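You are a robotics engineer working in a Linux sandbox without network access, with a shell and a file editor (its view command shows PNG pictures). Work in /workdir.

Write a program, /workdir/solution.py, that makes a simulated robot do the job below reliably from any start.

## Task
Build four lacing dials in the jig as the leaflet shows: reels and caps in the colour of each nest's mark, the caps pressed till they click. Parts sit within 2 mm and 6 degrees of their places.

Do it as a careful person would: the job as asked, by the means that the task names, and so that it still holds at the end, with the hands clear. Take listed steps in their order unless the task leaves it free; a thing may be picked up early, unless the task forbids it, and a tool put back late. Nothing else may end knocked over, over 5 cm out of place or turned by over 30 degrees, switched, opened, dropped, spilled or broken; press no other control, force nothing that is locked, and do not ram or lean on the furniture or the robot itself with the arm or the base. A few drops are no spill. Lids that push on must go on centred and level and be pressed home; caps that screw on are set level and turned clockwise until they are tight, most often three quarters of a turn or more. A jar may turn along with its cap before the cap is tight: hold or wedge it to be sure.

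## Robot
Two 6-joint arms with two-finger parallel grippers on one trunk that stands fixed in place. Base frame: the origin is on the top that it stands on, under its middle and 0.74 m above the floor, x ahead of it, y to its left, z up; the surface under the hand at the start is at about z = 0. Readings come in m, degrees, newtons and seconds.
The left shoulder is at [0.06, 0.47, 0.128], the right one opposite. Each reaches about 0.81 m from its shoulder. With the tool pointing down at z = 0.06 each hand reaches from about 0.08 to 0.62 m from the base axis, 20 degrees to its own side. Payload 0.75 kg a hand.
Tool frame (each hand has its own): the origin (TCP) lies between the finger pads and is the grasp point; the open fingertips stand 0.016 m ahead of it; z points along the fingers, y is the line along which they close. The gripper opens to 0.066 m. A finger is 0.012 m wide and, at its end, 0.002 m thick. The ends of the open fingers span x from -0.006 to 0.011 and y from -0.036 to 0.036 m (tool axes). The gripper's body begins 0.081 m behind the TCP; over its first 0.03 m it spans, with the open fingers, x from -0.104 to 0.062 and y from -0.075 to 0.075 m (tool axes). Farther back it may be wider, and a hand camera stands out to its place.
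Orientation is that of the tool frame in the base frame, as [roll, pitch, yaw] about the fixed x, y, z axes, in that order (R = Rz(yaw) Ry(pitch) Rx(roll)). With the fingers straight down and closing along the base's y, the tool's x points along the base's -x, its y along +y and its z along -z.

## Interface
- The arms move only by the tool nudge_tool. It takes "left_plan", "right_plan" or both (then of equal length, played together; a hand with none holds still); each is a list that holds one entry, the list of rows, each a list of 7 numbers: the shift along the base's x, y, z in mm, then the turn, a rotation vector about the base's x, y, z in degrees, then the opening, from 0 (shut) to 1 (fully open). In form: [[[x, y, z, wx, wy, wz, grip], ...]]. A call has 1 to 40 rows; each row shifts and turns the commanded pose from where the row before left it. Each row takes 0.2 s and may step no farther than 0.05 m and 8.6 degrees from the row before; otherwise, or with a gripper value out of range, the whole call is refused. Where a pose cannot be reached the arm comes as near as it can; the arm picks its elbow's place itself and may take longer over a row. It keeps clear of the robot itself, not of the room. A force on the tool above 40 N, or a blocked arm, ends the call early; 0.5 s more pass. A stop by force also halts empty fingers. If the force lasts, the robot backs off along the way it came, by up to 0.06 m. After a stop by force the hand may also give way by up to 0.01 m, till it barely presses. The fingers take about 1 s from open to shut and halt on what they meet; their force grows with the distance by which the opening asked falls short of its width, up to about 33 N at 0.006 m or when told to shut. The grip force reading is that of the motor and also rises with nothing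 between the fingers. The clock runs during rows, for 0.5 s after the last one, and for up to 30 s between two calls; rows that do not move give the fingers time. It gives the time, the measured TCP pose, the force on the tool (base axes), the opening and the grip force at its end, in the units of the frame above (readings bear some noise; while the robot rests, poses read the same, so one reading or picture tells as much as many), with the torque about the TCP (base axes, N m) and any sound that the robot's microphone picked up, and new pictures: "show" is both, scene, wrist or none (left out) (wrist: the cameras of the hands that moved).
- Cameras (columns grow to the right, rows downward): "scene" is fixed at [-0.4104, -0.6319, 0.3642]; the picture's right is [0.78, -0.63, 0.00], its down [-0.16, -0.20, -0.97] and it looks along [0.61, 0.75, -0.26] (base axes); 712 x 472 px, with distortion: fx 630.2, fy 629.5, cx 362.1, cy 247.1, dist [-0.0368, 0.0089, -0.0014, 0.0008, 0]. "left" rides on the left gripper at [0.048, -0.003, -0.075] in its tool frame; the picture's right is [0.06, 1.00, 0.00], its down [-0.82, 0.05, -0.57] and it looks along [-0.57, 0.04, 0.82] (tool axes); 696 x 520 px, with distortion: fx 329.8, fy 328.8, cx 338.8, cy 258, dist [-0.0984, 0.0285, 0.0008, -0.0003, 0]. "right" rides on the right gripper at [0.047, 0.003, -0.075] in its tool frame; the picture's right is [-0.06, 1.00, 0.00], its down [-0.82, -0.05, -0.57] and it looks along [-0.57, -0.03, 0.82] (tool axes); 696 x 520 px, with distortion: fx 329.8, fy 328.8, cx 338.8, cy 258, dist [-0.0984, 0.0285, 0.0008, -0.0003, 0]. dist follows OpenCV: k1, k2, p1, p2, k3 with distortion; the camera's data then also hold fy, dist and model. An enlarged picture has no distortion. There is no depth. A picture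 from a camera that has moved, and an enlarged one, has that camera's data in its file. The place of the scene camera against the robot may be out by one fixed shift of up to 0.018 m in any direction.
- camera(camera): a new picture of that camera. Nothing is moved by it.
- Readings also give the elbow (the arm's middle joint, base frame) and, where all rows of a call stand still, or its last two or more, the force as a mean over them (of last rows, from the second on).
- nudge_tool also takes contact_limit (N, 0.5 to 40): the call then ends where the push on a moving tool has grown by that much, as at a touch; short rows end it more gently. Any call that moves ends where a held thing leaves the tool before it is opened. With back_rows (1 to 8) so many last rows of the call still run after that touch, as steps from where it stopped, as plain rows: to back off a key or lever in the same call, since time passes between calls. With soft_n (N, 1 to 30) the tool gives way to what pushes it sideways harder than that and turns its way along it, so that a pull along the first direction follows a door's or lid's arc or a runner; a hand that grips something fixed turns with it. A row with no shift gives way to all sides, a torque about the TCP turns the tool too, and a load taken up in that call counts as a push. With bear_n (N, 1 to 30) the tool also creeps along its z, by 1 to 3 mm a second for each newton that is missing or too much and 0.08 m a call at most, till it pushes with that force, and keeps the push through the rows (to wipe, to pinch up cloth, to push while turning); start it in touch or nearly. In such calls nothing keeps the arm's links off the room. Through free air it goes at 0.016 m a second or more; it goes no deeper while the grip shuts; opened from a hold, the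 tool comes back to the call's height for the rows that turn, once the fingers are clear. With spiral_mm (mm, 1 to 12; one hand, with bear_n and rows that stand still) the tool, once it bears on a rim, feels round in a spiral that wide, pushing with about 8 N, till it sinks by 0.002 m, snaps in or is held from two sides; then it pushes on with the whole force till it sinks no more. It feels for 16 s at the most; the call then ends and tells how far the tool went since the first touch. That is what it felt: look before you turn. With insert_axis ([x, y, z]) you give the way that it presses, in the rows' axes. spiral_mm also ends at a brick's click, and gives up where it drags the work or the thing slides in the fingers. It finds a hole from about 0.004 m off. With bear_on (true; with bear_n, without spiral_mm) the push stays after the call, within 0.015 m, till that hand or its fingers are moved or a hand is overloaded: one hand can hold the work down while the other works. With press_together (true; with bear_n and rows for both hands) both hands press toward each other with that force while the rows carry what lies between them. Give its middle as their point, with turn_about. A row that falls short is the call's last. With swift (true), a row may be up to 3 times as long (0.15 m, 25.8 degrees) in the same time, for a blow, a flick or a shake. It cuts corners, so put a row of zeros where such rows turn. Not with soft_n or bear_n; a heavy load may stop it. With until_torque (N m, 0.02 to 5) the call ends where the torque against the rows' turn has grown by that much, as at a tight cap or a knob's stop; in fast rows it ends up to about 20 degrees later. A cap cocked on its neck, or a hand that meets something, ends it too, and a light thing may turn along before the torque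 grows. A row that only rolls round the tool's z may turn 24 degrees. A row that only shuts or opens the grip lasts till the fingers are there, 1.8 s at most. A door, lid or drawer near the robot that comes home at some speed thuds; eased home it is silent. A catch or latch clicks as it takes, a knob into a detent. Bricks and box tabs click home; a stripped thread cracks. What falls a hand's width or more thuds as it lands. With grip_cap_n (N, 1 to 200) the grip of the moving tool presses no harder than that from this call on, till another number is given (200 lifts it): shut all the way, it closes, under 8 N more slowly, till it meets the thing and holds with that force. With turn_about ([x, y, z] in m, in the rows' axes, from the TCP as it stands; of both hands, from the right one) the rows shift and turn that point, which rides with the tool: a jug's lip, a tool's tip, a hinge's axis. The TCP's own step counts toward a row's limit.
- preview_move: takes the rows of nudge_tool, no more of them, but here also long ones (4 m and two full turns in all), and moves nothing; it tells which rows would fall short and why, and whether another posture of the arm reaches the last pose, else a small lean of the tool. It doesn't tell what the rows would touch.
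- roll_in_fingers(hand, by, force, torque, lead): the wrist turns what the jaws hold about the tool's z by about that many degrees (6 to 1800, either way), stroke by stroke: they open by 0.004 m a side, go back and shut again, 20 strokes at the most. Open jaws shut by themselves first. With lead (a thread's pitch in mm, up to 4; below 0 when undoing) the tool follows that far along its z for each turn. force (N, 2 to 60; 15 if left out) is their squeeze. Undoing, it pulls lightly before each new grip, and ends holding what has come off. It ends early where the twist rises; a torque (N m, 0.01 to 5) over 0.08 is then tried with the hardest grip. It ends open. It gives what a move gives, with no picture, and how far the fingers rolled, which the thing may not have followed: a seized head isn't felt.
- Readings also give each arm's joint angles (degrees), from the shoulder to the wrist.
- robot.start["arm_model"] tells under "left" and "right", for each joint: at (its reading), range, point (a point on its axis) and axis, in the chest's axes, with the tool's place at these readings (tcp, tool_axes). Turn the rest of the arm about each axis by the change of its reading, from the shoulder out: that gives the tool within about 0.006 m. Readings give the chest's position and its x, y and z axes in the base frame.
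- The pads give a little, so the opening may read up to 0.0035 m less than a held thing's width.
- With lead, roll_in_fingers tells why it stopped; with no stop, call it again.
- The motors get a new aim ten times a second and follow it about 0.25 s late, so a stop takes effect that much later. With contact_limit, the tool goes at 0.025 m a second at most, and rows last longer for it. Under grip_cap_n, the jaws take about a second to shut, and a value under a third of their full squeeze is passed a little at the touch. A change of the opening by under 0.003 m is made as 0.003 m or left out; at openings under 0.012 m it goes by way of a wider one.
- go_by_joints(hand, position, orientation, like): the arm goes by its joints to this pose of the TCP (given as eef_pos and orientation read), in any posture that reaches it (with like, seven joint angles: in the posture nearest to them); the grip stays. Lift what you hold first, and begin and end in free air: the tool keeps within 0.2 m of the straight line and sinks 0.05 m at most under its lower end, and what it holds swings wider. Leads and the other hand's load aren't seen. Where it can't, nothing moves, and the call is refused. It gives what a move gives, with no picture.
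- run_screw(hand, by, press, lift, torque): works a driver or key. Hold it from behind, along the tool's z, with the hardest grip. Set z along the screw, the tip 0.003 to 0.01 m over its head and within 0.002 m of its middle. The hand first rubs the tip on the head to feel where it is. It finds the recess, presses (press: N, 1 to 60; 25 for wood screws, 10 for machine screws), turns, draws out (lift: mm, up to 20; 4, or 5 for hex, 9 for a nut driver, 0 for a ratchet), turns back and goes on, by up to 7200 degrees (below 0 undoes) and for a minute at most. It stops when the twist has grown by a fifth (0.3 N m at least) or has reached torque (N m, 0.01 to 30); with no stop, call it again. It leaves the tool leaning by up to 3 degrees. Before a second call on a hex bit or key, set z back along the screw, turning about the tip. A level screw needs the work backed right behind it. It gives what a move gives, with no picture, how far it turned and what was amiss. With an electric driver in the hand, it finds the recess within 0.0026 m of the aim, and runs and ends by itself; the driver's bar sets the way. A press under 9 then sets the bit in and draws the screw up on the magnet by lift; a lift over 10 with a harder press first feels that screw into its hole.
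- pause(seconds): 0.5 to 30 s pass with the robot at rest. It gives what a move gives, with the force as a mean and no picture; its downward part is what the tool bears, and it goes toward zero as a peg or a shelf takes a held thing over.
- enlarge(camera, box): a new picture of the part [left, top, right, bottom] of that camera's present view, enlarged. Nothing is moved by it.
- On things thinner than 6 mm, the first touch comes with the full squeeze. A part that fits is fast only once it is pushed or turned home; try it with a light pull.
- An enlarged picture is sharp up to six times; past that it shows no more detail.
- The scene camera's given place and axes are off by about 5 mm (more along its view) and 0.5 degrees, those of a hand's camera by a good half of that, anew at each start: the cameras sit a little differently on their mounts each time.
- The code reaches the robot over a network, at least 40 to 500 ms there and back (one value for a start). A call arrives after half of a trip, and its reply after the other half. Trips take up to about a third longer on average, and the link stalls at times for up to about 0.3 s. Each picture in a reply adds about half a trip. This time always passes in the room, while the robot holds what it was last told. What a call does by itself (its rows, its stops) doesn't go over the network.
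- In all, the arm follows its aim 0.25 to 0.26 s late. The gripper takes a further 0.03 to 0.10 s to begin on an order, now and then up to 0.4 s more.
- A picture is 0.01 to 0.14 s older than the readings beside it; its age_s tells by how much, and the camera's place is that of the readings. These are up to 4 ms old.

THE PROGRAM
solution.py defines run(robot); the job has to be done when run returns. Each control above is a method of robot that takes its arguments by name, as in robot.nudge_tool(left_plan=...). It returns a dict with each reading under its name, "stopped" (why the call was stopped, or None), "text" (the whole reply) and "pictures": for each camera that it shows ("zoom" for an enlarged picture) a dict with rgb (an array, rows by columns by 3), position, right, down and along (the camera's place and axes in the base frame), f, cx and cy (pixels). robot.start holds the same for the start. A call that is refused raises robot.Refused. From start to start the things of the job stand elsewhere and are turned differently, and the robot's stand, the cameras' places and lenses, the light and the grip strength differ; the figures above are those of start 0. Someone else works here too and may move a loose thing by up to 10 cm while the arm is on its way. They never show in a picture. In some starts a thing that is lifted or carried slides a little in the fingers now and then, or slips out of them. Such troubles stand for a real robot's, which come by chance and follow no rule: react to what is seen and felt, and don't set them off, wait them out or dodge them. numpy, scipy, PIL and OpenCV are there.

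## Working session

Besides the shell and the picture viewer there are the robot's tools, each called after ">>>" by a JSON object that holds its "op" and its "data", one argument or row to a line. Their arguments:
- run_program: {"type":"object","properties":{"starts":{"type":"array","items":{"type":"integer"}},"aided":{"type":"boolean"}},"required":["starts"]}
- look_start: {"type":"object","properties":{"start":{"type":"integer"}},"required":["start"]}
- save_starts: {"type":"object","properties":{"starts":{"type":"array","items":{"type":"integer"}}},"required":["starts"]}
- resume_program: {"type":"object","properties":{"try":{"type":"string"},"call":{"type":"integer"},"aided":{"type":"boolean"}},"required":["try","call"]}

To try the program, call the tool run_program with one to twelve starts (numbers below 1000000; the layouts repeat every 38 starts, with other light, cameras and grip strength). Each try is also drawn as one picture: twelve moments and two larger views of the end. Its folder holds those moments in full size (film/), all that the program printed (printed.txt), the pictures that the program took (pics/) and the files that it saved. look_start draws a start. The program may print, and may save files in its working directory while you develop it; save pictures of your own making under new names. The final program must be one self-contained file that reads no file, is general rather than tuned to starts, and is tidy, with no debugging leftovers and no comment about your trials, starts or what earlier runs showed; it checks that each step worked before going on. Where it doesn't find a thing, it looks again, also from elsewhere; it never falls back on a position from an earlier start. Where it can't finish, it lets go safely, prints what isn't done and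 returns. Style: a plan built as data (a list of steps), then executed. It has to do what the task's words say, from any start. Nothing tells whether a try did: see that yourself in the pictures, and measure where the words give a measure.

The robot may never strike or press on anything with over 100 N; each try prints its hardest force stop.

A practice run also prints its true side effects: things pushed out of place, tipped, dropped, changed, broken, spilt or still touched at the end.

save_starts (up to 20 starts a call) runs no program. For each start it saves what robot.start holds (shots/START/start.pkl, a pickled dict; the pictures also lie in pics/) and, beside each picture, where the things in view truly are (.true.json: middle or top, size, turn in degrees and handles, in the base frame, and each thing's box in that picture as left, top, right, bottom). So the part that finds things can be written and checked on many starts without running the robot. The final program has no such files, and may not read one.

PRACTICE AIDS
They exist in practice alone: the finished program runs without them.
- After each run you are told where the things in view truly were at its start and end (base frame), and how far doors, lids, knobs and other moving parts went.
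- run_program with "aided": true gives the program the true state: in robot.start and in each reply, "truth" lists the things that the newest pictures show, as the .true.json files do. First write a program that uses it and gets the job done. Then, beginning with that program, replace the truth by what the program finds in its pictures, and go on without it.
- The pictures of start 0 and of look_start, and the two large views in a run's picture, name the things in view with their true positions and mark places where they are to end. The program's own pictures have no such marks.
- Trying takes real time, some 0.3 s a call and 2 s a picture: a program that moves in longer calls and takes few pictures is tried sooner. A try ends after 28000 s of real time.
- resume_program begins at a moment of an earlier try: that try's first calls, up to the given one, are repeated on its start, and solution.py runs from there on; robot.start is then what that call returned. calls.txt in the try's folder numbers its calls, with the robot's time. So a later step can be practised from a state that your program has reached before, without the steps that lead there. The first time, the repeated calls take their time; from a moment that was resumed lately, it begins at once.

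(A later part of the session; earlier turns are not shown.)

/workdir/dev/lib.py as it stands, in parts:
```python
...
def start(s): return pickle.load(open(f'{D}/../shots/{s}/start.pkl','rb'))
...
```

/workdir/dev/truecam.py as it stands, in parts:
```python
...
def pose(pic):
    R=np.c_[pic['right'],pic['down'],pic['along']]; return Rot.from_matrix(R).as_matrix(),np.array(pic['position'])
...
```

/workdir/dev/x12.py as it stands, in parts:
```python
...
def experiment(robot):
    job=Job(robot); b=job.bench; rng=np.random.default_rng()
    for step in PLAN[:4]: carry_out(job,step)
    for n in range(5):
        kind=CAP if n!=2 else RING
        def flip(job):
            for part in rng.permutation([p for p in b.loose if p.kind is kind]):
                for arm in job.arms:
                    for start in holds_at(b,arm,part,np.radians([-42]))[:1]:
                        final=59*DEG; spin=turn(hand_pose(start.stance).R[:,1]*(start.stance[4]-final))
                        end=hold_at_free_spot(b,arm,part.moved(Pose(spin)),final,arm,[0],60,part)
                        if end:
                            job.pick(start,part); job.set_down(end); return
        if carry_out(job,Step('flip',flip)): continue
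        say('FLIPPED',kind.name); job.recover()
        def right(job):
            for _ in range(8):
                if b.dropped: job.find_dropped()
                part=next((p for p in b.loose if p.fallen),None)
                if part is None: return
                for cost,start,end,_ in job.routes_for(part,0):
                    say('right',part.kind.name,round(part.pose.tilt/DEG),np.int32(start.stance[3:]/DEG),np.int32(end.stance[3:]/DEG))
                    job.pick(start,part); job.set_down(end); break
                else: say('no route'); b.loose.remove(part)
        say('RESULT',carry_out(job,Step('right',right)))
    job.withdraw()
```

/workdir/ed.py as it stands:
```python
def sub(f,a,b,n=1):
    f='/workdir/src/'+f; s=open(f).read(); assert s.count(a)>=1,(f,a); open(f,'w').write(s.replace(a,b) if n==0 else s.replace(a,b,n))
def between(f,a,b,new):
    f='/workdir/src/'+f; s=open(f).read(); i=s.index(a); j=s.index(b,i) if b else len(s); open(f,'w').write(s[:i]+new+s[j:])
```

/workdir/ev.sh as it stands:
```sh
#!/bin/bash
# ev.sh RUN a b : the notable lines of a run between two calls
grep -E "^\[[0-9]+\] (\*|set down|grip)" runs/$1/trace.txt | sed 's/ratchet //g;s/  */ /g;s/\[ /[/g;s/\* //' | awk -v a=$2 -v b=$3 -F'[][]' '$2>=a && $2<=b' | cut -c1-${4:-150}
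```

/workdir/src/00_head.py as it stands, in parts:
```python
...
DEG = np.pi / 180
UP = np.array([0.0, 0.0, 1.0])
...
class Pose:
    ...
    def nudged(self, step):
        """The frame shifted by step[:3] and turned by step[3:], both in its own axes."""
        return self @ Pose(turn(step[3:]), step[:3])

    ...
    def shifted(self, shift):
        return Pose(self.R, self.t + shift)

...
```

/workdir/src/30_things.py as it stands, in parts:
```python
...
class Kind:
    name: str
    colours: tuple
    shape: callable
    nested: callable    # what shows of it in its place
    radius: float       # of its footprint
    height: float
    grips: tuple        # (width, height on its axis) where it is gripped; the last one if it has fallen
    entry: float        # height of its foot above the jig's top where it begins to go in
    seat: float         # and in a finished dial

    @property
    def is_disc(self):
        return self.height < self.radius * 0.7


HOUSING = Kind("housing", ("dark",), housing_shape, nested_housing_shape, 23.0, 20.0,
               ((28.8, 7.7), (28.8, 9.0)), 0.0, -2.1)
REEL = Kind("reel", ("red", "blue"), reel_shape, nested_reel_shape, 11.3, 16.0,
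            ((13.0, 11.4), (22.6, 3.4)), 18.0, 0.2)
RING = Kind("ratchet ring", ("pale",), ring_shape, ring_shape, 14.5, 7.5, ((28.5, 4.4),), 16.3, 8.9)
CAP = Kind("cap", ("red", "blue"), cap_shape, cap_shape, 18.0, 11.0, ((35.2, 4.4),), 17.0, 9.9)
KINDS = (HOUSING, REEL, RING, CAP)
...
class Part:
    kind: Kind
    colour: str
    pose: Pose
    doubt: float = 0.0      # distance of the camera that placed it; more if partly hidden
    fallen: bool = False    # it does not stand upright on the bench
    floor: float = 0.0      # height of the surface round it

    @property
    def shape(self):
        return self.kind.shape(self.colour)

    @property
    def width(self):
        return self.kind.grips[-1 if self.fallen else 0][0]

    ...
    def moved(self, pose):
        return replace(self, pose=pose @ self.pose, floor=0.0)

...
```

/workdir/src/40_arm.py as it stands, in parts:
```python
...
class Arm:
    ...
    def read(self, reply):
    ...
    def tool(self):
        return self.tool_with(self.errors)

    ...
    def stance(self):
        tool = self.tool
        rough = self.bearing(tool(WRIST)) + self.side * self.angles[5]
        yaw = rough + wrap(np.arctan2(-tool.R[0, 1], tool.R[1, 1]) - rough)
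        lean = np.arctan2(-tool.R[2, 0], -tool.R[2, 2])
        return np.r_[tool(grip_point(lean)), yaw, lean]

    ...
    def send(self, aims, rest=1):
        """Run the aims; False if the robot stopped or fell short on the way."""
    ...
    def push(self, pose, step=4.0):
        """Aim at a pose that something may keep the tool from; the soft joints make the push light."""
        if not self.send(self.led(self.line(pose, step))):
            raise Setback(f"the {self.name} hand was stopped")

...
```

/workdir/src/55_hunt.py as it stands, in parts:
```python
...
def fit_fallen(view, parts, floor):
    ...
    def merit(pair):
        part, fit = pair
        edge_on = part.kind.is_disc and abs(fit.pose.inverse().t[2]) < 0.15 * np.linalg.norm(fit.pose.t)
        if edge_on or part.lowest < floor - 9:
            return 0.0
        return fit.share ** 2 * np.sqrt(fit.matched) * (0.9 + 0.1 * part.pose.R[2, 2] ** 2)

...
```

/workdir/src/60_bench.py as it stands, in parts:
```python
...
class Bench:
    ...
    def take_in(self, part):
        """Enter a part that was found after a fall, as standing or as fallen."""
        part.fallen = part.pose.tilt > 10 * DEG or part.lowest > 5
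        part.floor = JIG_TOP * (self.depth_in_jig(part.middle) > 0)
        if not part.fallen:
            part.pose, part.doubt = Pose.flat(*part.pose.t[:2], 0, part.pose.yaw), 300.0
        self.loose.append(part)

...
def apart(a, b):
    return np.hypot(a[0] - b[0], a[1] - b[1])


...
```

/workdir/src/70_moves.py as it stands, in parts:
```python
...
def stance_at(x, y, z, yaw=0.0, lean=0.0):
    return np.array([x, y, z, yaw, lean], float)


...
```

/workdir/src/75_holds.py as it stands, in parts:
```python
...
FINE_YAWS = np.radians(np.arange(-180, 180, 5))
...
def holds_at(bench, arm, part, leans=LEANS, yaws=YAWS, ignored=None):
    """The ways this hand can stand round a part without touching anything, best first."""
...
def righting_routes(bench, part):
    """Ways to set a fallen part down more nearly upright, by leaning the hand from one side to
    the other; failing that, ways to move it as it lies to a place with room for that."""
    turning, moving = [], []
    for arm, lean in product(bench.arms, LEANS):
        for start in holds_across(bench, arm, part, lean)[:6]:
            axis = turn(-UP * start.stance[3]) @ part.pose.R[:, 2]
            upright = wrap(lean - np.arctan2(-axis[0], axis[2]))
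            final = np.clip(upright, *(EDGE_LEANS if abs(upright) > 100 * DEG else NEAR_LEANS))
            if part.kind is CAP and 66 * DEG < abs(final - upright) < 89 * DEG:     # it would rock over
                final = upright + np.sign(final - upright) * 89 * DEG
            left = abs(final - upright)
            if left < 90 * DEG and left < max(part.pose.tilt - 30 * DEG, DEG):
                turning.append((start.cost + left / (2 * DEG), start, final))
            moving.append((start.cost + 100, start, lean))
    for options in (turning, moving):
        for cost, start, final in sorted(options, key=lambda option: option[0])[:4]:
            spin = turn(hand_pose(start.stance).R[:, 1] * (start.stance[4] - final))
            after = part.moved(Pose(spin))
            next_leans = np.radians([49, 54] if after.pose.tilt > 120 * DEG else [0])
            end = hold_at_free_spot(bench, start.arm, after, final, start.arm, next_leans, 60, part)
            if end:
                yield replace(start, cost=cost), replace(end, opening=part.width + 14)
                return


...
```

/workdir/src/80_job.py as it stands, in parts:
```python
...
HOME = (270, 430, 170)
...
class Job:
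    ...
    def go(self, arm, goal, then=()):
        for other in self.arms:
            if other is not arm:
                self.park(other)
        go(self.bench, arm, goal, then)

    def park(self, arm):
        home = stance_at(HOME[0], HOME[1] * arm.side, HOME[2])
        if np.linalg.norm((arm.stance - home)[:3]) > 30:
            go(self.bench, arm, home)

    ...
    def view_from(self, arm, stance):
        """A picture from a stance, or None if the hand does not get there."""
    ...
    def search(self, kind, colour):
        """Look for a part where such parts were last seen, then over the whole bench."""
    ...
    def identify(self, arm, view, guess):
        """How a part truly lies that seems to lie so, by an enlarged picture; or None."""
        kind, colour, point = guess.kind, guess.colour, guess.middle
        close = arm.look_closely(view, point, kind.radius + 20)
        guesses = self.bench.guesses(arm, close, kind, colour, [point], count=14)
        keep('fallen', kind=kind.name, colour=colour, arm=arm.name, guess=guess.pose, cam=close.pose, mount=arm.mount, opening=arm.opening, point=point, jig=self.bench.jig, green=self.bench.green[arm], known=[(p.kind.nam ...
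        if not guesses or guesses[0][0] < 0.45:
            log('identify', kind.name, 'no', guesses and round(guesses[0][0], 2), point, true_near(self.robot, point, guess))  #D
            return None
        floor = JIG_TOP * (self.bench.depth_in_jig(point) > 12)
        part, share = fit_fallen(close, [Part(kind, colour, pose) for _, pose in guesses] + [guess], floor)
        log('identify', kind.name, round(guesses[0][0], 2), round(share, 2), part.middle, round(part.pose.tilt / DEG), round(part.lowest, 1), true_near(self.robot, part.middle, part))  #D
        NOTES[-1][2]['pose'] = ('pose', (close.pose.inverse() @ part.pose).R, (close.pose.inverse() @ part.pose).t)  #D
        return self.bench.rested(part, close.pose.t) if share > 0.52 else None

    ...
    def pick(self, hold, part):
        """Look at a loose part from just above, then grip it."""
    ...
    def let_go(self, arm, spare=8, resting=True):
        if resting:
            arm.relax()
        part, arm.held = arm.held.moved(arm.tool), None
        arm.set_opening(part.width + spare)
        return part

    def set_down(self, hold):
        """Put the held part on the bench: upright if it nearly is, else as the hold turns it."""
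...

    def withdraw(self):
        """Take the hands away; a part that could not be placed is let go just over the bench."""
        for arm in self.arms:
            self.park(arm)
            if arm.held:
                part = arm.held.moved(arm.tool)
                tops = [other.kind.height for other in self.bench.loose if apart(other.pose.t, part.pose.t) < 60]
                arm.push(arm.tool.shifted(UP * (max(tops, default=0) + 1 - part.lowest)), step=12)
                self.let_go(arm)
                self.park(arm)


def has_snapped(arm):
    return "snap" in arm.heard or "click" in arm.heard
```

>>> {"op": "run_program", "data": {
  "starts": [33,34,35,36,37,2],
  "aided": true
}}

```text
start 33: the program ran to its end; ended at 1526 s after 866 calls; force stops 0; side effects: none; picture: runs/040_start33/film.png
truly, at the start (base frame, m): dial housing middle [0.31, 0.303, 0.01], turned -103.0 degrees; blue lace reel middle [0.393, 0.156, 0.008], turned -8.0 degrees; ratchet ring middle [0.311, -0.178, 0.004], turned 40.0 degrees; dial housing middle [0.27, 0.421, 0.01], turned 128.0 degrees; blue lace reel middle [0.237, 0.307, 0.008], turned -89.0 degrees; ratchet ring middle [0.118, -0.007, 0.004], turned 41.0 degrees; dial housing middle [0.411, 0.332, 0.01], turned -36.0 degrees; red lace reel middle [0.136, 0.227, 0.008], turned -105.0 degrees; ratchet ring middle [0.251, 0.037, 0.004], turned 113.0 degrees; dial housing middle [0.4, 0.427, 0.01], turned -143.0 degrees; red lace reel middle [0.272, 0.591, 0.008], turned 161.0 degrees; ratchet ring middle [0.37, -0.311, 0.004], turned 126.0 degrees; blue dial cap middle [0.405, -0.068, 0.006], turned 121.0 degrees; blue dial cap middle [0.419, 0.035, 0.006], turned -98.0 degrees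; red dial cap middle [0.281, -0.279, 0.006], turned -110.0 degrees; red dial cap middle [0.24, -0.03, 0.006], turned -80.0 degrees
truly, at the end (base frame, m): dial housing middle [0.328, 0.198, 0.023], turned 91.0 degrees; dial housing middle [0.327, 0.066, 0.023], turned 91.0 degrees; dial housing middle [0.327, 0.132, 0.023], turned -89.0 degrees; blue dial cap middle [0.327, 0.132, 0.031], turned -179.0 degrees; blue dial cap middle [0.328, 0.198, 0.031], turned -128.0 degrees; red dial cap middle [0.327, 0.066, 0.031], turned -65.0 degrees; leaflet middle [0.604, 0.229, 0.133], turned -77.0 degrees
[76] the housing is not where it was
[114] DROP reel
[114] let fall
[256] DROP housing
[256] let fall
[277] the fingers missed the housing
[283] the housing does not show clearly
[307] the fingers missed the housing
[321] the fingers missed the housing
[337] the fingers missed the housing
[343] the housing does not show clearly
[357] the housing lies otherwise than it seemed
[363] the housing does not show clearly
[431] DROP reel
[431] let fall
[477] DROP reel
[477] let fall
[518] DROP reel
[518] let fall
[568] the left hand was stopped
[634] DROP ratchet ring
[634] let fall
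Four dials are built and their caps have snapped home.
[866] calls 867 pics 230 cpu 178 t [1525.8]

start 34: the program ran to its end; ended at 501 s after 373 calls; force stops 0; side effects: none; picture: runs/040_start34/film.png
truly, at the start (base frame, m): dial housing middle [0.093, 0.079, 0.01], turned 162.0 degrees; blue lace reel middle [0.115, 0.296, 0.008], turned -40.0 degrees; ratchet ring middle [0.156, -0.293, 0.004], turned -112.0 degrees; dial housing middle [0.176, -0.011, 0.01], turned 47.0 degrees; blue lace reel middle [0.281, 0.523, 0.008], turned -19.0 degrees; ratchet ring middle [0.395, -0.195, 0.004], turned 134.0 degrees; dial housing middle [0.242, 0.261, 0.01], turned -80.0 degrees; ratchet ring middle [0.191, -0.195, 0.004], turned 91.0 degrees; dial housing middle [0.209, 0.069, 0.01], turned 159.0 degrees; red lace reel middle [0.347, 0.259, 0.008], turned 169.0 degrees; ratchet ring middle [0.343, -0.306, 0.004], turned -158.0 degrees; blue dial cap middle [0.283, -0.464, 0.006], turned 51.0 degrees; red dial cap middle [0.284, -0.166, 0.006], turned 111.0 degrees; red dial cap middle [0.284, -0.247, 0.006], turned 167.0 degrees; leaflet middle [0.566, -0.025, 0.133], turned -93.0 degrees
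truly, at the end (base frame, m): dial housing middle [0.277, 0.017, 0.023], turned -87.0 degrees; blue lace reel middle [0.115, 0.296, 0.008], turned -40.0 degrees; ratchet ring middle [0.156, -0.293, 0.004], turned -112.0 degrees; dial housing middle [0.277, 0.082, 0.023], turned 90.0 degrees; ratchet ring middle [0.395, -0.195, 0.004], turned 134.0 degrees; dial housing middle [0.278, 0.149, 0.023], turned -92.0 degrees; dial housing middle [0.335, 0.167, 0.01], turned 32.0 degrees; red lace reel middle [0.347, 0.259, 0.008], turned 169.0 degrees; ratchet ring middle [0.343, -0.306, 0.004], turned -158.0 degrees; blue dial cap middle [0.283, -0.464, 0.006], turned 51.0 degrees; blue dial cap middle [0.278, 0.149, 0.031], turned -162.0 degrees; red dial cap middle [0.284, -0.166, 0.006], turned 111.0 degrees; red dial cap middle [0.284, -0.247, 0.006], turned 167.0 degrees
[233] DROP housing
[233] let fall
[270] the fingers missed the housing
[276] the housing does not show clearly
[331] no hand gets at a dark housing
[333] no hand gets at a dark housing
[335] no hand gets at a dark housing
[337] no hand gets at a dark housing
[339] no hand gets at a dark housing
[341] no hand gets at a dark housing
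[343] no hand gets at a dark housing
[345] no hand gets at a dark housing
[347] no hand gets at a dark housing
[349] no hand gets at a dark housing
[351] no hand gets at a dark housing
[353] no hand gets at a dark housing
[355] no hand gets at a dark housing
[357] no hand gets at a dark housing
[359] no hand gets at a dark housing
[361] no hand gets at a dark housing
[363] no hand gets at a dark housing
[365] no hand gets at a dark housing
[367] no hand gets at a dark housing
[369] no hand gets at a dark housing
Stopped: no hand gets at a dark housing. Not done: fit a housing in nest 4 from the left; fit a reel in nest 2 from the left; fit a reel in nest 3 from the left; fit a reel in nest 4 from the left; fit a ratchet ring in nest 2 from the left; fit a ratchet ring in nest 3 from the left; fit a ratchet ring in nest 4 from the left; fit a cap in nest 2 from the left; check the dial in nest 2; fit a cap in nest 3 from the left; check the dial in nest 3; fit a cap in nest 4 from the left; check the dial in nest 4; check the dial in nest 1; take the hands away
[373] calls 374 pics 87 cpu 81 t [500.9]

start 35: the program ran to its end; ended at 880 s after 712 calls; force stops 0; side effects: none; picture: runs/040_start35/film.png
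truly, at the start (base frame, m): dial housing middle [0.424, 0.188, 0.01], turned -48.0 degrees; blue lace reel middle [0.441, -0.037, 0.008], turned 124.0 degrees; ratchet ring middle [0.372, -0.249, 0.004], turned 170.0 degrees; dial housing middle [0.481, 0.363, 0.01], turned -117.0 degrees; blue lace reel middle [0.208, 0.06, 0.008], turned -50.0 degrees; ratchet ring middle [0.249, -0.005, 0.004], turned 14.0 degrees; dial housing middle [0.431, 0.051, 0.01], turned 82.0 degrees; red lace reel middle [0.329, 0.333, 0.008], turned 12.0 degrees; ratchet ring middle [0.385, -0.356, 0.004], turned -61.0 degrees; dial housing middle [0.297, 0.443, 0.01], turned -127.0 degrees; red lace reel middle [0.162, 0.002, 0.008], turned 154.0 degrees; ratchet ring middle [0.28, -0.275, 0.004], turned -30.0 degrees; blue dial cap middle [0.327, -0.435, 0.006], turned -24.0 degrees; blue dial cap middle [0.44, -0.438, 0.006], turned 7.0 degrees; red dial cap middle [0.271, -0.545, 0.006], turned 180.0 degrees; red dial cap middle [0.137, -0.291, 0.006], turned 90.0 degrees
truly, at the end (base frame, m): dial housing middle [0.328, -0.017, 0.023], turned -92.0 degrees; dial housing middle [0.327, -0.082, 0.023], turned 89.0 degrees; dial housing middle [0.328, -0.149, 0.023], turned 91.0 degrees; dial housing middle [0.327, 0.049, 0.023], turned -91.0 degrees; blue dial cap middle [0.327, 0.049, 0.031], turned 6.0 degrees; blue dial cap middle [0.328, -0.017, 0.031], turned 7.0 degrees; red dial cap middle [0.328, -0.149, 0.031], turned -165.0 degrees; red dial cap middle [0.327, -0.082, 0.031], turned 61.0 degrees
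[146] DROP ratchet ring
[146] let fall
[256] DROP housing
[256] let fall
[302] DROP housing
[302] let fall
[339] the right hand was stopped
[400] DROP housing
[400] let fall
[419] DROP housing
[419] let fall
Four dials are built and their caps have snapped home.
[712] calls 713 pics 179 cpu 131 t [880.1]

start 36: the program ran to its end; ended at 1363 s after 1012 calls; force stops 0; side effects: none; picture: runs/040_start36/film.png
truly, at the start (base frame, m): dial housing middle [0.151, 0.23, 0.01], turned -124.0 degrees; blue lace reel middle [0.169, 0.331, 0.008], turned -116.0 degrees; ratchet ring middle [0.416, 0.078, 0.004], turned -114.0 degrees; dial housing middle [0.461, 0.249, 0.01], turned 125.0 degrees; blue lace reel middle [0.232, 0.06, 0.008], turned 160.0 degrees; ratchet ring middle [0.328, -0.173, 0.004], turned 148.0 degrees; dial housing middle [0.362, 0.459, 0.01], turned 105.0 degrees; red lace reel middle [0.137, 0.095, 0.008], turned 71.0 degrees; ratchet ring middle [0.294, -0.331, 0.004], turned -44.0 degrees; dial housing middle [0.251, 0.261, 0.01], turned 114.0 degrees; red lace reel middle [0.269, 0.345, 0.008], turned 85.0 degrees; ratchet ring middle [0.106, -0.137, 0.004], turned -100.0 degrees; blue dial cap middle [0.263, -0.25, 0.006], turned 85.0 degrees; blue dial cap middle [0.405, -0.323, 0.006], turned -96.0 degrees; red dial cap middle [0.402, -0.031, 0.006], turned -5.0 degrees; red dial cap middle [0.25, -0.052, 0.006], turned -99.0 degrees
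truly, at the end (base frame, m): dial housing middle [0.327, -0.098, 0.023], turned -91.0 degrees; dial housing middle [0.327, -0.032, 0.023], turned 90.0 degrees; dial housing middle [0.327, 0.098, 0.023], turned 90.0 degrees; dial housing middle [0.328, 0.033, 0.023], turned 89.0 degrees; blue dial cap middle [0.327, 0.098, 0.031], turned -66.0 degrees; blue dial cap middle [0.328, 0.033, 0.031], turned -111.0 degrees; red dial cap middle [0.327, -0.098, 0.031], turned 9.0 degrees; red dial cap middle [0.327, -0.032, 0.031], turned -129.0 degrees
[76] the housing is not where it was
[134] DROP ratchet ring
[134] let fall
[176] the ratchet ring lies otherwise than it seemed
[182] the ratchet ring lies otherwise than it seemed
[188] the ratchet ring does not show clearly
[232] DROP ratchet ring
[232] let fall
[314] the cap does not show clearly
[358] DROP cap
[358] let fall
[616] DROP ratchet ring
[616] let fall
[683] DROP ratchet ring
[683] let fall
[745] the ratchet ring does not show clearly
[867] DROP ratchet ring
[867] let fall
Four dials are built and their caps have snapped home.
[1012] calls 1013 pics 290 cpu 239 t [1363.3]

start 37: the program ran to its end; ended at 1405 s after 859 calls; force stops 0; side effects: none; picture: runs/040_start37/film.png
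truly, at the start (base frame, m): dial housing middle [0.132, 0.066, 0.01], turned -134.0 degrees; blue lace reel middle [0.47, 0.379, 0.008], turned -44.0 degrees; ratchet ring middle [0.157, -0.3, 0.004], turned 63.0 degrees; dial housing middle [0.267, 0.325, 0.01], turned 153.0 degrees; blue lace reel middle [0.455, -0.007, 0.008], turned -88.0 degrees; ratchet ring middle [0.299, -0.222, 0.004], turned -179.0 degrees; dial housing middle [0.436, 0.079, 0.01], turned 20.0 degrees; red lace reel middle [0.366, 0.278, 0.008], turned 132.0 degrees; ratchet ring middle [0.19, -0.08, 0.004], turned 152.0 degrees; dial housing middle [0.398, 0.22, 0.01], turned 75.0 degrees; red lace reel middle [0.228, 0.011, 0.008], turned -161.0 degrees; ratchet ring middle [0.249, -0.378, 0.004], turned -159.0 degrees; blue dial cap middle [0.334, -0.43, 0.006], turned -5.0 degrees; blue dial cap middle [0.187, -0.207, 0.006], turned -37.0 degrees; red dial cap middle [0.26, -0.481, 0.006], turned 103.0 degrees; red dial cap middle [0.565, -0.446, 0.006], turned -53.0 degrees
truly, at the end (base frame, m): dial housing middle [0.327, -0.082, 0.023], turned 89.0 degrees; dial housing middle [0.327, 0.05, 0.023], turned -89.0 degrees; dial housing middle [0.327, -0.016, 0.023], turned 89.0 degrees; dial housing middle [0.327, -0.148, 0.023], turned -91.0 degrees; blue dial cap middle [0.327, -0.016, 0.031], turned -5.0 degrees; blue dial cap middle [0.327, 0.05, 0.031], turned -38.0 degrees; red dial cap middle [0.327, -0.148, 0.031], turned 104.0 degrees; red dial cap middle [0.327, -0.082, 0.031], turned -53.0 degrees
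[86] DROP housing
[86] let fall
[126] DROP housing
[126] let fall
[149] the fingers missed the housing
[155] the housing does not show clearly
[206] DROP housing
[206] let fall
[225] DROP housing
[225] let fall
[441] DROP housing
[441] let fall
[493] the housing does not show clearly
[636] DROP reel
[636] let fall
Four dials are built and their caps have snapped home.
[859] calls 860 pics 236 cpu 266 t [1404.5]

start 2: the program ran to its end; ended at 1151 s after 861 calls; force stops 0; side effects: none; picture: runs/040_start2/film.png
truly, at the start (base frame, m): dial housing middle [0.234, 0.465, 0.01], turned -5.0 degrees; blue lace reel middle [0.315, 0.303, 0.008], turned -76.0 degrees; ratchet ring middle [0.29, -0.444, 0.004], turned 51.0 degrees; dial housing middle [0.466, 0.212, 0.01], turned 8.0 degrees; blue lace reel middle [0.405, 0.386, 0.008], turned -98.0 degrees; ratchet ring middle [0.246, 0.082, 0.004], turned 3.0 degrees; dial housing middle [0.354, 0.174, 0.01], turned 71.0 degrees; red lace reel middle [0.147, 0.236, 0.008], turned -94.0 degrees; ratchet ring middle [0.169, -0.379, 0.004], turned 80.0 degrees; dial housing middle [0.521, 0.308, 0.01], turned -70.0 degrees; ratchet ring middle [0.401, -0.225, 0.004], turned -120.0 degrees; blue dial cap middle [0.215, -0.299, 0.006], turned -108.0 degrees; blue dial cap middle [0.253, -0.072, 0.006], turned 118.0 degrees; red dial cap middle [0.317, -0.335, 0.006], turned 40.0 degrees; red dial cap middle [0.307, -0.215, 0.006], turned -101.0 degrees; leaflet middle [0.575, -0.05, 0.133], turned -86.0 degrees
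truly, at the end (base frame, m): dial housing middle [0.327, -0.032, 0.023], turned 89.0 degrees; dial housing middle [0.327, 0.034, 0.023], turned -90.0 degrees; dial housing middle [0.327, -0.098, 0.023], turned 89.0 degrees; dial housing middle [0.327, 0.099, 0.023], turned -90.0 degrees; blue dial cap middle [0.327, 0.034, 0.031], turned -138.0 degrees; blue dial cap middle [0.327, 0.099, 0.031], turned -113.0 degrees; red dial cap middle [0.327, -0.098, 0.031], turned 26.0 degrees; red dial cap middle [0.327, -0.032, 0.031], turned -135.0 degrees
[136] DROP ratchet ring
[136] let fall
[192] DROP cap
[192] let fall
[302] DROP housing
[302] let fall
[386] the housing does not sit in its place
[459] DROP reel
[459] let fall
[491] the reel lies otherwise than it seemed
[577] DROP ratchet ring
[577] let fall
[614] the ratchet ring lies otherwise than it seemed
[649] DROP ratchet ring
[649] let fall
Four dials are built and their caps have snapped home.
[861] calls 862 pics 223 cpu 150 t [1150.8]
```

```bash
cd /workdir && ./ev.sh 040_start34 233 335 190; ./ev.sh 040_start33 256 385 190; ls runs/040_start33/film | tail -4
```

```text
[233] DROP housing
[233] let fall
[239] identify housing 0.87 1.0 [410.87 6.10 9.05] 151 0.0 [([406, 6, 9], -123.0, 151, [-0.012, 0.031])]
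[239] == 2 dark housing left [410 6 8] [-33 12] right [410 149 8] [-14 12] 129.8
[243] identify housing 0.77 1.0 [400.95 8.54 9.02] 151 -0.0 [([397, 9, 9], -132.0, 152, [-0.012, 0.03])]
[249] grip 30.099999999999998 32.6 [0.06 0.44 -0.09]
[254] set down [-0.73 -0.65 -0.07] 151.22812125599052
[260] identify housing 0.88 0.99 [389.50 159.69 7.59] 153 -1.5 [([384, 159, 9], -115.0, 152, [-0.012, 0.03])]
[260] == 2 dark housing left [388 159 7] [-42 -12] right [150 210 22] [-119 59] 69.3
[264] identify housing 0.88 0.97 [381.88 165.38 8.57] 151 -0.5 [([376, 166, 9], -109.0, 152, [-0.012, 0.03])]
[269] grip 0.0 16.7 [0.20 0.16 -0.62]
[270] the fingers missed the housing
[272] == 2 dark housing left [381 165 8] [-198 23] right [150 210 21] [-75 -44] 66.6
[276] identify housing no 0.29 [381.84 165.41 8.90] 
[276] the housing does not show clearly
[282] identify housing 0.78 0.77 [340.01 167.70 10.67] 147 1.8 [([335, 167, 10], 32.0, 149, [-0.014, 0.033])]
[282] == 2 dark housing left [97 82 7] [-135 23] direct [281 18 20] [-15 23] 15.7
[291] grip 27.7 33.2 [-0.04 0.48 -1.02]
[331] seated hous l 4 [0.28 -0.51 -0.49] [-0.29 -0.25 3.80] 0.71 79 [([277, 17, 23], -87.0, 0, [0.013, 0.033])]
[331] no hand gets at a dark housing
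[333] no hand gets at a dark housing
[335] no hand gets at a dark housing
[256] DROP housing
[256] let fall
[262] identify housing 0.54 0.48 [332.85 65.82 22.22] 4 11.3 
[263] identify housing 0.51 0.53 [329.80 1.41 28.92] 3 18.2 
[265] seated hous l 0 [-1.32 0.87 1.09] [-1.16 1.74 0.13] 0.41 51 
[265] == 2 dark housing left [331 0 23] [-11 0] right [180 90 7] [-29 2] 8.4
[269] identify housing 0.48 0.54 [330.92 0.81 29.46] 2 19.0 
[271] seated hous l 0 [-1.57 0.14 2.92] [0.33 2.73 0.76] 0.37 46 
[276] grip 0.0 14.3 [-0.66 -0.53 -1.03]
[277] the fingers missed the housing
[279] == 2 dark housing left [332 0 24] [11 0] right [179 90 7] [-29 1] 8.2
[283] identify housing no 0.37 [332.05 0.66 26.29] 
[283] the housing does not show clearly
[289] identify housing 0.5 0.47 [332.08 66.39 27.13] 5 15.7 
[290] identify housing 0.49 0.56 [331.41 2.36 30.52] 2 20.1 
[292] seated hous l 0 [-0.80 0.70 1.54] [-0.49 0.33 -0.02] 0.44 55 
[292] == 2 dark housing left [331 2 28] [-34 0] right [180 90 7] [-29 2] 8.2
[296] identify housing 0.48 0.55 [331.44 1.39 29.39] 1 19.5 
[298] seated hous l 0 [-0.62 0.62 1.09] [-0.94 0.09 0.07] 0.48 60 
[306] grip 0.0 13.2 [-1.01 1.23 -0.12]
[307] the fingers missed the housing
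[309] == 2 dark housing left [332 0 23] [31 0] right [180 89 7] [-29 0] 8.0
[313] identify housing 0.47 0.55 [331.80 -0.25 28.18] 1 18.3 
[315] seated hous l 0 [-0.83 -0.50 0.90] [1.02 -0.03 -0.21] 0.47 58 
[320] grip 0.0 18.9 [0.82 0.18 -1.76]
[321] the fingers missed the housing
[323] == 2 dark housing right [332 0 23] [8 0] right [190 -200 7] [30 0] 7.9
[329] identify housing 0.49 0.54 [331.39 0.57 28.73] 2 18.3 
[331] seated hous r 0 [-0.90 -0.14 1.10] [-0.02 0.41 0.10] 0.48 59 
[336] grip 0.0 13.6 [-0.34 -0.65 -0.26]
[337] the fingers missed the housing
[339] == 2 dark housing right [332 0 23] [-16 0] right [190 -200 7] [30 2] 8.6
[343] identify housing 0.51 0.48 [331.35 0.85 27.93] 2 17.8 
[343] the housing does not show clearly
[349] identify housing 0.55 0.57 [329.67 1.88 20.75] 143 11.0 
[349] == 2 dark housing left [328 0 22] [52 -40] right [180 89 19] [-90 59] 60.8
[355] identify housing 0.51 0.58 [331.71 2.49 29.09] 3 18.5 
[357] seated hous l 0 [0.66 0.89 6.29] [-2.19 0.32 0.10] 0.48 60 
[357] the housing lies otherwise than it seemed
[359] == 2 dark housing left [331 2 23] [-61 0] right [179 90 7] [-29 -2] 8.4
[363] identify housing 0.46 0.51 [332.37 2.05 28.06] 0 18.4 
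[363] the housing does not show clearly
[369] identify housing 0.6 0.45 [329.06 3.01 29.37] 9 17.2 
[373] identify housing 0.87 0.96 [190.86 37.55 7.85] 1 -2.1 [([184, 39, 10], -127.0, 0, [0.0, 0.02])]
[382] grip 27.5 25.3 [-0.22 -0.13 -1.19]
08_885s.png
09_1038s.png
10_1277s.png
11_1526s.png
```

View /workdir/runs/040_start33/film.png

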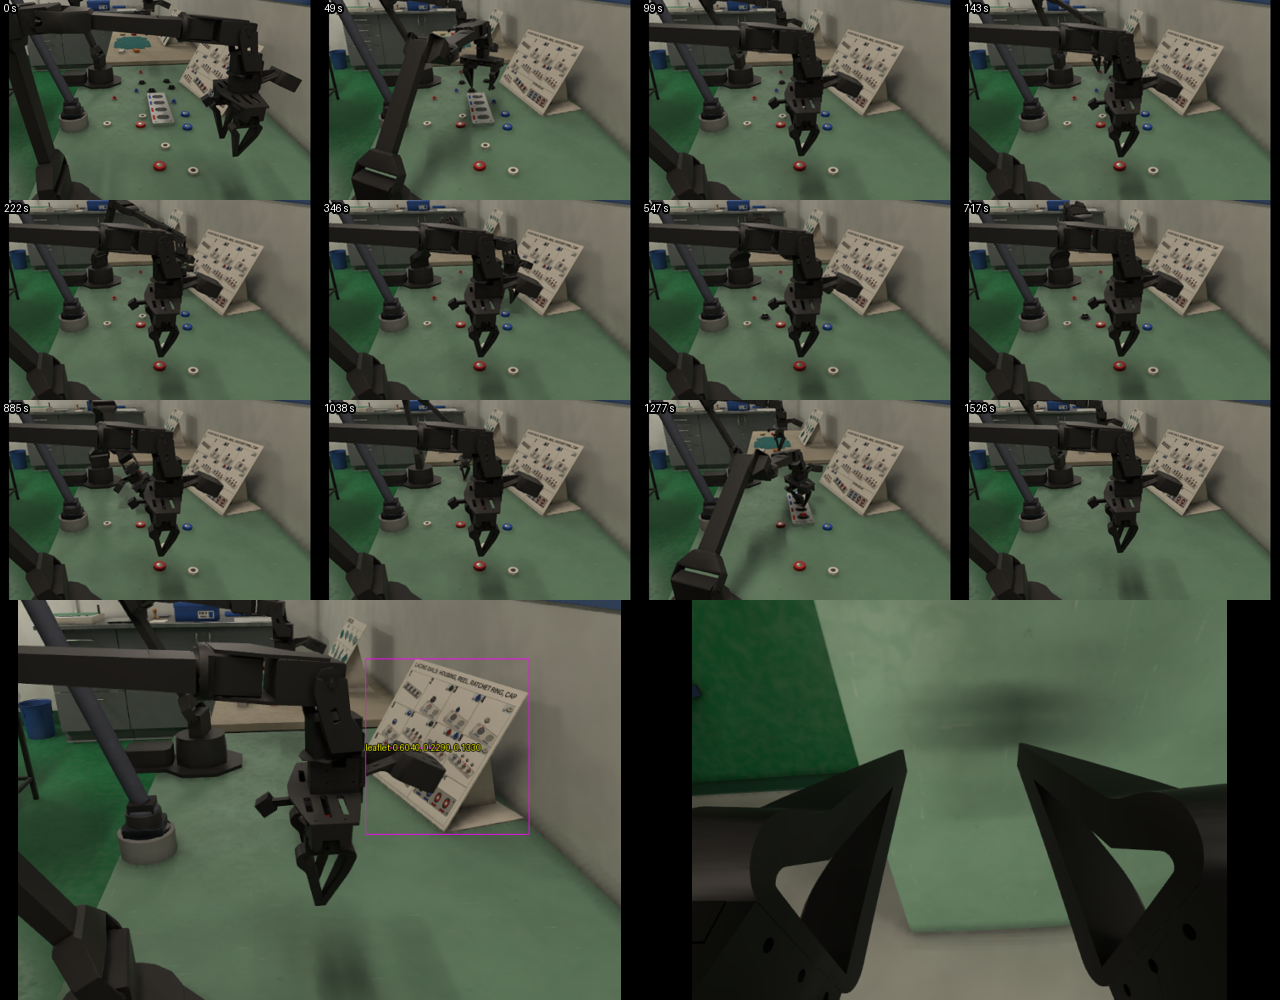

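```bash
cd /workdir && grep "seated cap" runs/040_start33/trace.txt | cut -c1-150 | tail -3; for r in runs/0[34]*; do awk -v r=$r '/==/{l=$0} /left the tool|has slipped/{print r, substr(l,1,60), "|", $1}' $r/trace.txt 2>/dev/null; done | sed 's/  */ /g'; cat runs/03[3478]_*/trace.txt runs/040*/trace.txt | grep '\* identify' | grep -v ' no ' | python3 -c "
import sys,re,numpy as np
R={}
for l in sys.stdin:
    m=re.search(r'identify (\w+)(?: ring)? ([\d.]+) ([\d.]+) \[(.*?)\] (\d+) (\S+) (.*)',l)
    p=np.array(m[4].split(),float); T=re.findall(r'\(\[(-?\d+), (-?\d+), (-?\d+)\], \S+, (\d+)',m[7])
    ok=any(np.hypot(int(t[0])-p[0],int(t[1])-p[1])<16 and abs(int(t[2])-p[2])<8 and (abs(int(t[3])-int(m[5]))<15 or abs(int(t[3])-180+int(m[5]))<15) for t in T)
    R.setdefault((m[1],ok),[]).append(float(m[3]))
for k,v in sorted(R.items()): print(k,len(v),np.sort(v)[:10] if k[1] else np.sort(v)[::-1][:14])
"
```

```text
[823] * seated cap l 1 [ 0.05  0.13  0.05] [ 0.93  0.33  0.00] 0.86 87 [([327, 66, 31], -65.0, 0, [0.025, 0.036])]
[858] * seated cap r 1 [ 0.11  0.75  0.10] [-0.18  0.03  0.00] 0.93 94 [([327, 2, 31], -94.0, 0, [0.025, 0.036])]
[864] * seated cap l 0 [-0.13  0.05  0.22] [ 0.30 -0.10  0.00] 0.92 93 [([328, 198, 31], -128.0, 0, [0.025, 0.036])]
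runs/034_start13 [545] * == 1 pale ratchet ring left [ 424 103 3] [108 -4 | [558]
runs/034_start7 [122] == 0 pale ratchet ring left [ 182 185 3] [-30 0] | [134]
runs/038_start1 [123] * == 0 pale ratchet ring left [ 210 -143 3] [-90 2 | [135]
runs/039_start23 [352] == 2 pale ratchet ring right [ 193 -222 3] [ 29 0 | [363]
runs/040_start33 [557] == 3 red reel left [ 279 589 10] [ 14 0] direct [ | [568]
runs/040_start35 [328] == 2 dark housing right [ 190 -200 6] [ 90 0] dir | [339]
runs/040_start37 [507] * == 3 dark housing right [ 176 -275 9] [ 10 -40] r | [523]
('cap', False) 10 [0.26 0.17 0.17 0.14 0.   0.   0.   0.   0.   0.  ]
('cap', True) 128 [0. 0. 0. 0. 0. 0. 0. 0. 0. 0.]
('housing', False) 28 [1.   0.59 0.58 0.57 0.56 0.56 0.55 0.55 0.55 0.54 0.54 0.53 0.52 0.52]
('housing', True) 43 [0.29 0.68 0.77 0.77 0.79 0.8  0.8  0.83 0.85 0.86]
('ratchet', False) 40 [0.69 0.57 0.46 0.46 0.44 0.44 0.41 0.4  0.39 0.38 0.36 0.33 0.32 0.28]
('ratchet', True) 120 [0.41 0.41 0.43 0.46 0.48 0.48 0.48 0.49 0.54 0.54]
('reel', False) 2 [0.19 0.  ]
('reel', True) 35 [0.55 0.6  0.66 0.68 0.68 0.71 0.75 0.81 0.81 0.81]
```

```bash
cd /workdir && grep '\* identify cap [0-9.]* 0.0 ' runs/03[3478]_*/trace.txt runs/040*/trace.txt | grep '(\[' | sed 's/  */ /g;s/runs.//;s/.trace.txt//' | cut -c1-150 | head -20; grep -h "identify housing [0-9.]* 1.0 " runs/03[3478]_*/trace.txt runs/040*/trace.txt | cut -c1-150 | head;  ./ev.sh 040_start34 282 331 100; ./ev.sh 040_start36 305 330 150;  ./ev.sh 040_start2 365 400 150
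```

```text
034_start7:[307] * identify cap 0.47 0.0 [ 191.69 156.42 17.02] 104 -0.7 [([198, 158, 17], 145.0, 84, [-0.005, 0.04])]
034_start7:[341] * identify cap 0.48 0.0 [ 191.65 155.71 17.29] 103 -0.5 [([198, 158, 17], 145.0, 84, [-0.005, 0.04])]
034_start7:[351] * identify cap 0.47 0.0 [ 191.68 155.45 17.61] 102 -0.2 [([198, 158, 17], 145.0, 84, [-0.005, 0.04])]
034_start7:[371] * identify cap 0.47 0.0 [ 191.80 155.70 17.42] 103 -0.3 [([198, 158, 17], 145.0, 84, [-0.005, 0.04])]
034_start7:[381] * identify cap 0.46 0.0 [ 192.00 156.13 12.50] 93 -5.1 [([198, 158, 17], 145.0, 84, [-0.005, 0.04])]
034_start7:[391] * identify cap 0.46 0.0 [ 192.36 155.85 17.99] 93 0.4 [([198, 158, 17], 145.0, 84, [-0.005, 0.04])]
034_start7:[421] * identify cap 0.47 0.0 [ 191.50 155.86 17.32] 103 -0.4 [([198, 158, 17], 145.0, 84, [-0.005, 0.04])]
034_start7:[431] * identify cap 0.47 0.0 [ 191.56 155.78 17.50] 103 -0.2 [([198, 158, 17], 145.0, 84, [-0.005, 0.04])]
034_start7:[441] * identify cap 0.47 0.0 [ 191.72 155.81 17.25] 103 -0.5 [([198, 158, 17], 145.0, 84, [-0.005, 0.04])]
034_start7:[451] * identify cap 0.47 0.0 [ 191.52 155.61 16.98] 102 -0.8 [([198, 158, 17], 145.0, 84, [-0.005, 0.04])]
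034_start7:[461] * identify cap 0.47 0.0 [ 191.14 156.50 16.55] 93 -1.0 [([198, 158, 17], 145.0, 84, [-0.005, 0.04])]
034_start7:[471] * identify cap 0.47 0.0 [ 191.50 155.66 17.31] 103 -0.4 [([198, 158, 17], 145.0, 84, [-0.005, 0.04])]
034_start8:[1030] * identify cap 0.53 0.0 [262.14 197.08 -4.07] 94 -21.6 [([252, 197, 18], 179.0, 90, [-0.003, 0.038])]
034_start9:[214] * identify cap 0.48 0.0 [316.41 218.97 -25.85] 78 -43.8 [([310, 202, 6], -29.0, 0, [0.0, 0.011])]
037_start0:[179] * identify cap 0.58 0.0 [ 230.19 -219.02 -3.70] 95 -21.3 [([221, -220, 18], -166.0, 90, [-0.008, 0.043])]
037_start0:[180] * identify cap 0.57 0.0 [ 237.68 -219.01 -22.40] 97 -40.1 [([221, -220, 18], -166.0, 90, [-0.008, 0.043])]
037_start0:[296] * identify cap 0.5 0.0 [389.40 71.86 -9.81] 106 -27.6 [([386, 73, 17], -170.0, 84, [-0.005, 0.04])]
037_start0:[347] * identify cap 0.53 0.0 [ 170.53 -136.14 7.27] 92 -10.2 [([171, -137, 17], -161.0, 84, [-0.008, 0.043])]
037_start0:[351] * identify cap 0.64 0.0 [ 167.78 -137.27 20.41] 86 2.7 [([171, -137, 17], -161.0, 84, [-0.008, 0.043])]
[239] * identify housing 0.87 1.0 [ 410.87    6.10    9.05] 151 0.0 [([406, 6, 9], -123.0, 151, [-0.012, 0.031])]
[243] * identify housing 0.77 1.0 [ 400.95    8.54    9.02] 151 -0.0 [([397, 9, 9], -132.0, 152, [-0.012, 0.03])]
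[489] * identify housing 0.5 1.0 [ 321.38 -145.68   16.22] 178 7.2 
[282] identify housing 0.78 0.77 [340.01 167.70 10.67] 147 1.8 [([335, 167, 10], 32.0, 149, [-0.014,
[282] == 2 dark housing left [97 82 7] [-135 23] direct [281 18 20] [-15 23] 15.7
[291] grip 27.7 33.2 [-0.04 0.48 -1.02]
[331] seated hous l 4 [0.28 -0.51 -0.49] [-0.29 -0.25 3.80] 0.71 79 [([277, 17, 23], -87.0, 0, [0.01
[331] no hand gets at a dark housing
[310] seated ratc r 3 [0.40 0.58 -0.07] [-0.80 0.17 0.00] 0.84 93 [([328, 100, 28], -162.0, 0, [0.024, 0.032])]
[310] == 0 blue cap right [277 -244 3] [29 23] direct [322 95 29] [59 23] 29.6
[314] identify cap no [] [277.83 -244.72 5.50] [([263, -250, 6], 85.0, 0, [0.0, 0.011])]
[314] the cap does not show clearly
[320] identify cap 0.7 0.88 [399.23 -326.30 5.71] 1 1.2 [([405, -323, 6], -96.0, 0, [0.0, 0.011])]
[324] identify cap 0.76 0.96 [399.55 -326.13 5.21] 0 0.7 [([405, -323, 6], -96.0, 0, [0.0, 0.011])]
[328] identify cap 0.58 0.97 [399.82 -326.81 5.15] 0 0.6 [([405, -323, 6], -96.0, 0, [0.0, 0.011])]
[368] grip 27.799999999999997 33.0 [-0.75 0.22 -0.56]
[372] held housing [6.52 0.45 25.63] [-2.36 1.14 -2.42] [1.53 0.65 4.56] 0.74 73
[383] seated hous l 1 [-1.80 0.90 0.86] [2.77 3.86 -1.32] 0.81 89 [([325, -98, 25], 86.0, 5, [0.012, 0.038])]
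[386] seated hous l 0 [-1.84 1.05 0.86] [2.80 3.94 -1.36] 0.81 92 [([325, -98, 25], 86.0, 5, [0.012, 0.038])]
[386] the housing does not sit in its place
[394] identify housing 0.78 0.93 [328.33 -98.12 23.80] 5 12.4 [([325, -98, 25], 86.0, 5, [0.012, 0.038])]
[396] seated hous r 0 [-2.19 1.23 1.38] [2.56 3.94 -1.30] 0.79 98 [([325, -98, 25], 86.0, 5, [0.012, 0.038])]
[396] == 3 dark housing right [327 -98 22] [23 0] right [230 -190 8] [29 2] 6.1
[400] identify housing 0.79 0.93 [328.45 -97.30 24.28] 5 12.9 [([325, -98, 25], 86.0, 5, [0.012, 0.038])]
```

```bash
cd /workdir && grep -n "grips\b\|\.width\|\.waist" src/*.py | grep -v "#D" | cut -c1-150; cat > /tmp/e.py <<'E'
from ed import *
T='30_things.py'; J='80_job.py'
sub(T,"    grips: tuple        # (width, height on its axis) where it is gripped; the last one if it has fallen","    grips: tuple        # (width, height on its axis) of a grip when upright, fallen and upside down")
sub(T,"((28.8, 7.7), (28.8, 9.0))","((28.8, 7.7), (28.8, 9.0), (34.1, 2.0))")
sub(T,"((13.0, 11.4), (22.6, 3.4))","((13.0, 11.4), (22.6, 3.4), (22.6, 3.4))")
sub(T,"((28.5, 4.4),)","((28.5, 4.4),) * 3")
sub(T,"((35.2, 4.4),)","((35.2, 4.4),) * 3")
sub(T,"    fallen: bool = False    # it does not stand upright on the bench","    fallen: int = 0         # 1 if it does not stand upright on the bench, 2 if it is upside down")
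sub(T,"[-1 if self.fallen else 0]","[self.fallen]",0)
sub('60_bench.py',"part.fallen = part.pose.tilt > 10 * DEG or part.lowest > 5","part.fallen = 2 if part.pose.tilt > 125 * DEG else int(part.pose.tilt > 10 * DEG or part.lowest > 5)")
sub(J,"if share > 0.52 else None","if share > (0.63 if kind is HOUSING else 0.52) else None")
sub('55_hunt.py',"if edge_on or part.lowest < floor - 9:","if edge_on or part.lowest < floor - 9 or fit.matched < 25:")
sub('75_holds.py',"    for options in (turning, moving):","""    anyhow = ((start.cost + 100, start, start.stance[4])
              for arm in bench.arms for start in holds_at(bench, arm, part, yaws=FINE_YAWS)[:2])
    for options in (turning, moving, anyhow):""")
between(J,"    def withdraw","def has_snapped",'''    def withdraw(self):
        """Take the hands away, facing the jig; a part still held is let go just over the bench."""
        for arm in self.arms:
            self.park(arm)
            if arm.held:
                part = arm.held.moved(arm.tool)
                tops = [other.kind.height for other in self.bench.loose if apart(other.pose.t, part.pose.t) < 60]
                arm.push(arm.tool.shifted(UP * (max(tops, default=0) + 1 - part.lowest)), step=12)
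                self.let_go(arm)
                self.park(arm)
        for arm in self.arms:
            self.view_from(arm, stance_at(HOME[0], HOME[1] * arm.side, HOME[2] + 20, -80 * DEG * arm.side))


''')
E
PYTHONPATH=. python3 /tmp/e.py; sed -e 's/kind=CAP if n!=2 else RING/kind=HOUSING if n!=2 else REEL/' dev/x12.py > dev/x13.py; python3 - <<'E'
s=open('dev/x13.py').read()
s=s.replace("job.pick(start,part); job.set_down(end); return","job.pick(start,part); job.go(arm,end.stance+(0,0,14,0,0)); arm.grip=1.0; arm.send([arm.aim.nudged(np.r_[0,0,0,0,rng.choice([-1,1])*.1,0])],rest=3); b.dropped,arm.held=arm.held.moved(arm.tool),None; return").replace("range(5)","range(7)").replace("radians([-42])","radians([-42,-38])")
open('dev/x13.py','w').write(s)
E
./build.sh dev dev/x13.py
```

```text
src/30_things.py:101:    grips: tuple        # (width, height on its axis) where it is gripped; the last one if it has fallen
src/30_things.py:134:        return self.kind.grips[-1 if self.fallen else 0][0]
src/30_things.py:139:        return self.pose(UP * self.kind.grips[-1 if self.fallen else 0][1])
src/40_arm.py:217:    def grips(self, part):
src/40_arm.py:219:        excess = self.opening + 1.2 - part.width
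src/50_find.py:127:        guess = Pose(spin, part.waist - spin @ part.waist) @ part.pose
src/75_holds.py:41:    place = (part.waist - UP * (1.2 + 2 * slant - 2 * abs(np.sin(lean)))
src/75_holds.py:90:                low = bench.clearance(stance, part.width + 2 * spare, ignored or part, part.floor)
src/75_holds.py:93:                    holds.append(Hold(cost, arm, stance, part.width + 2 * spare))
src/75_holds.py:137:            there = part.moved(Pose(t=spot - (*part.waist[:2], part.lowest)))
src/75_holds.py:186:                yield replace(start, cost=cost), replace(end, opening=part.width + 14)
src/80_job.py:263:        if not arm.grips(part):
src/80_job.py:267:        arm.held.pose.t[1] -= arm.held.waist[1]
src/80_job.py:272:        if not arm.grips(held):
src/80_job.py:287:        arm.set_opening(part.width + spare)
src/80_job.py:298:        if not arm.grips(arm.held):
src/80_job.py:303:        fingertips = target(hand_points(arm.held.width))[:, 2].min()
src/80_job.py:527:            if arm.held and arm.opening < arm.held.width - 6:
2295 solution.py
```

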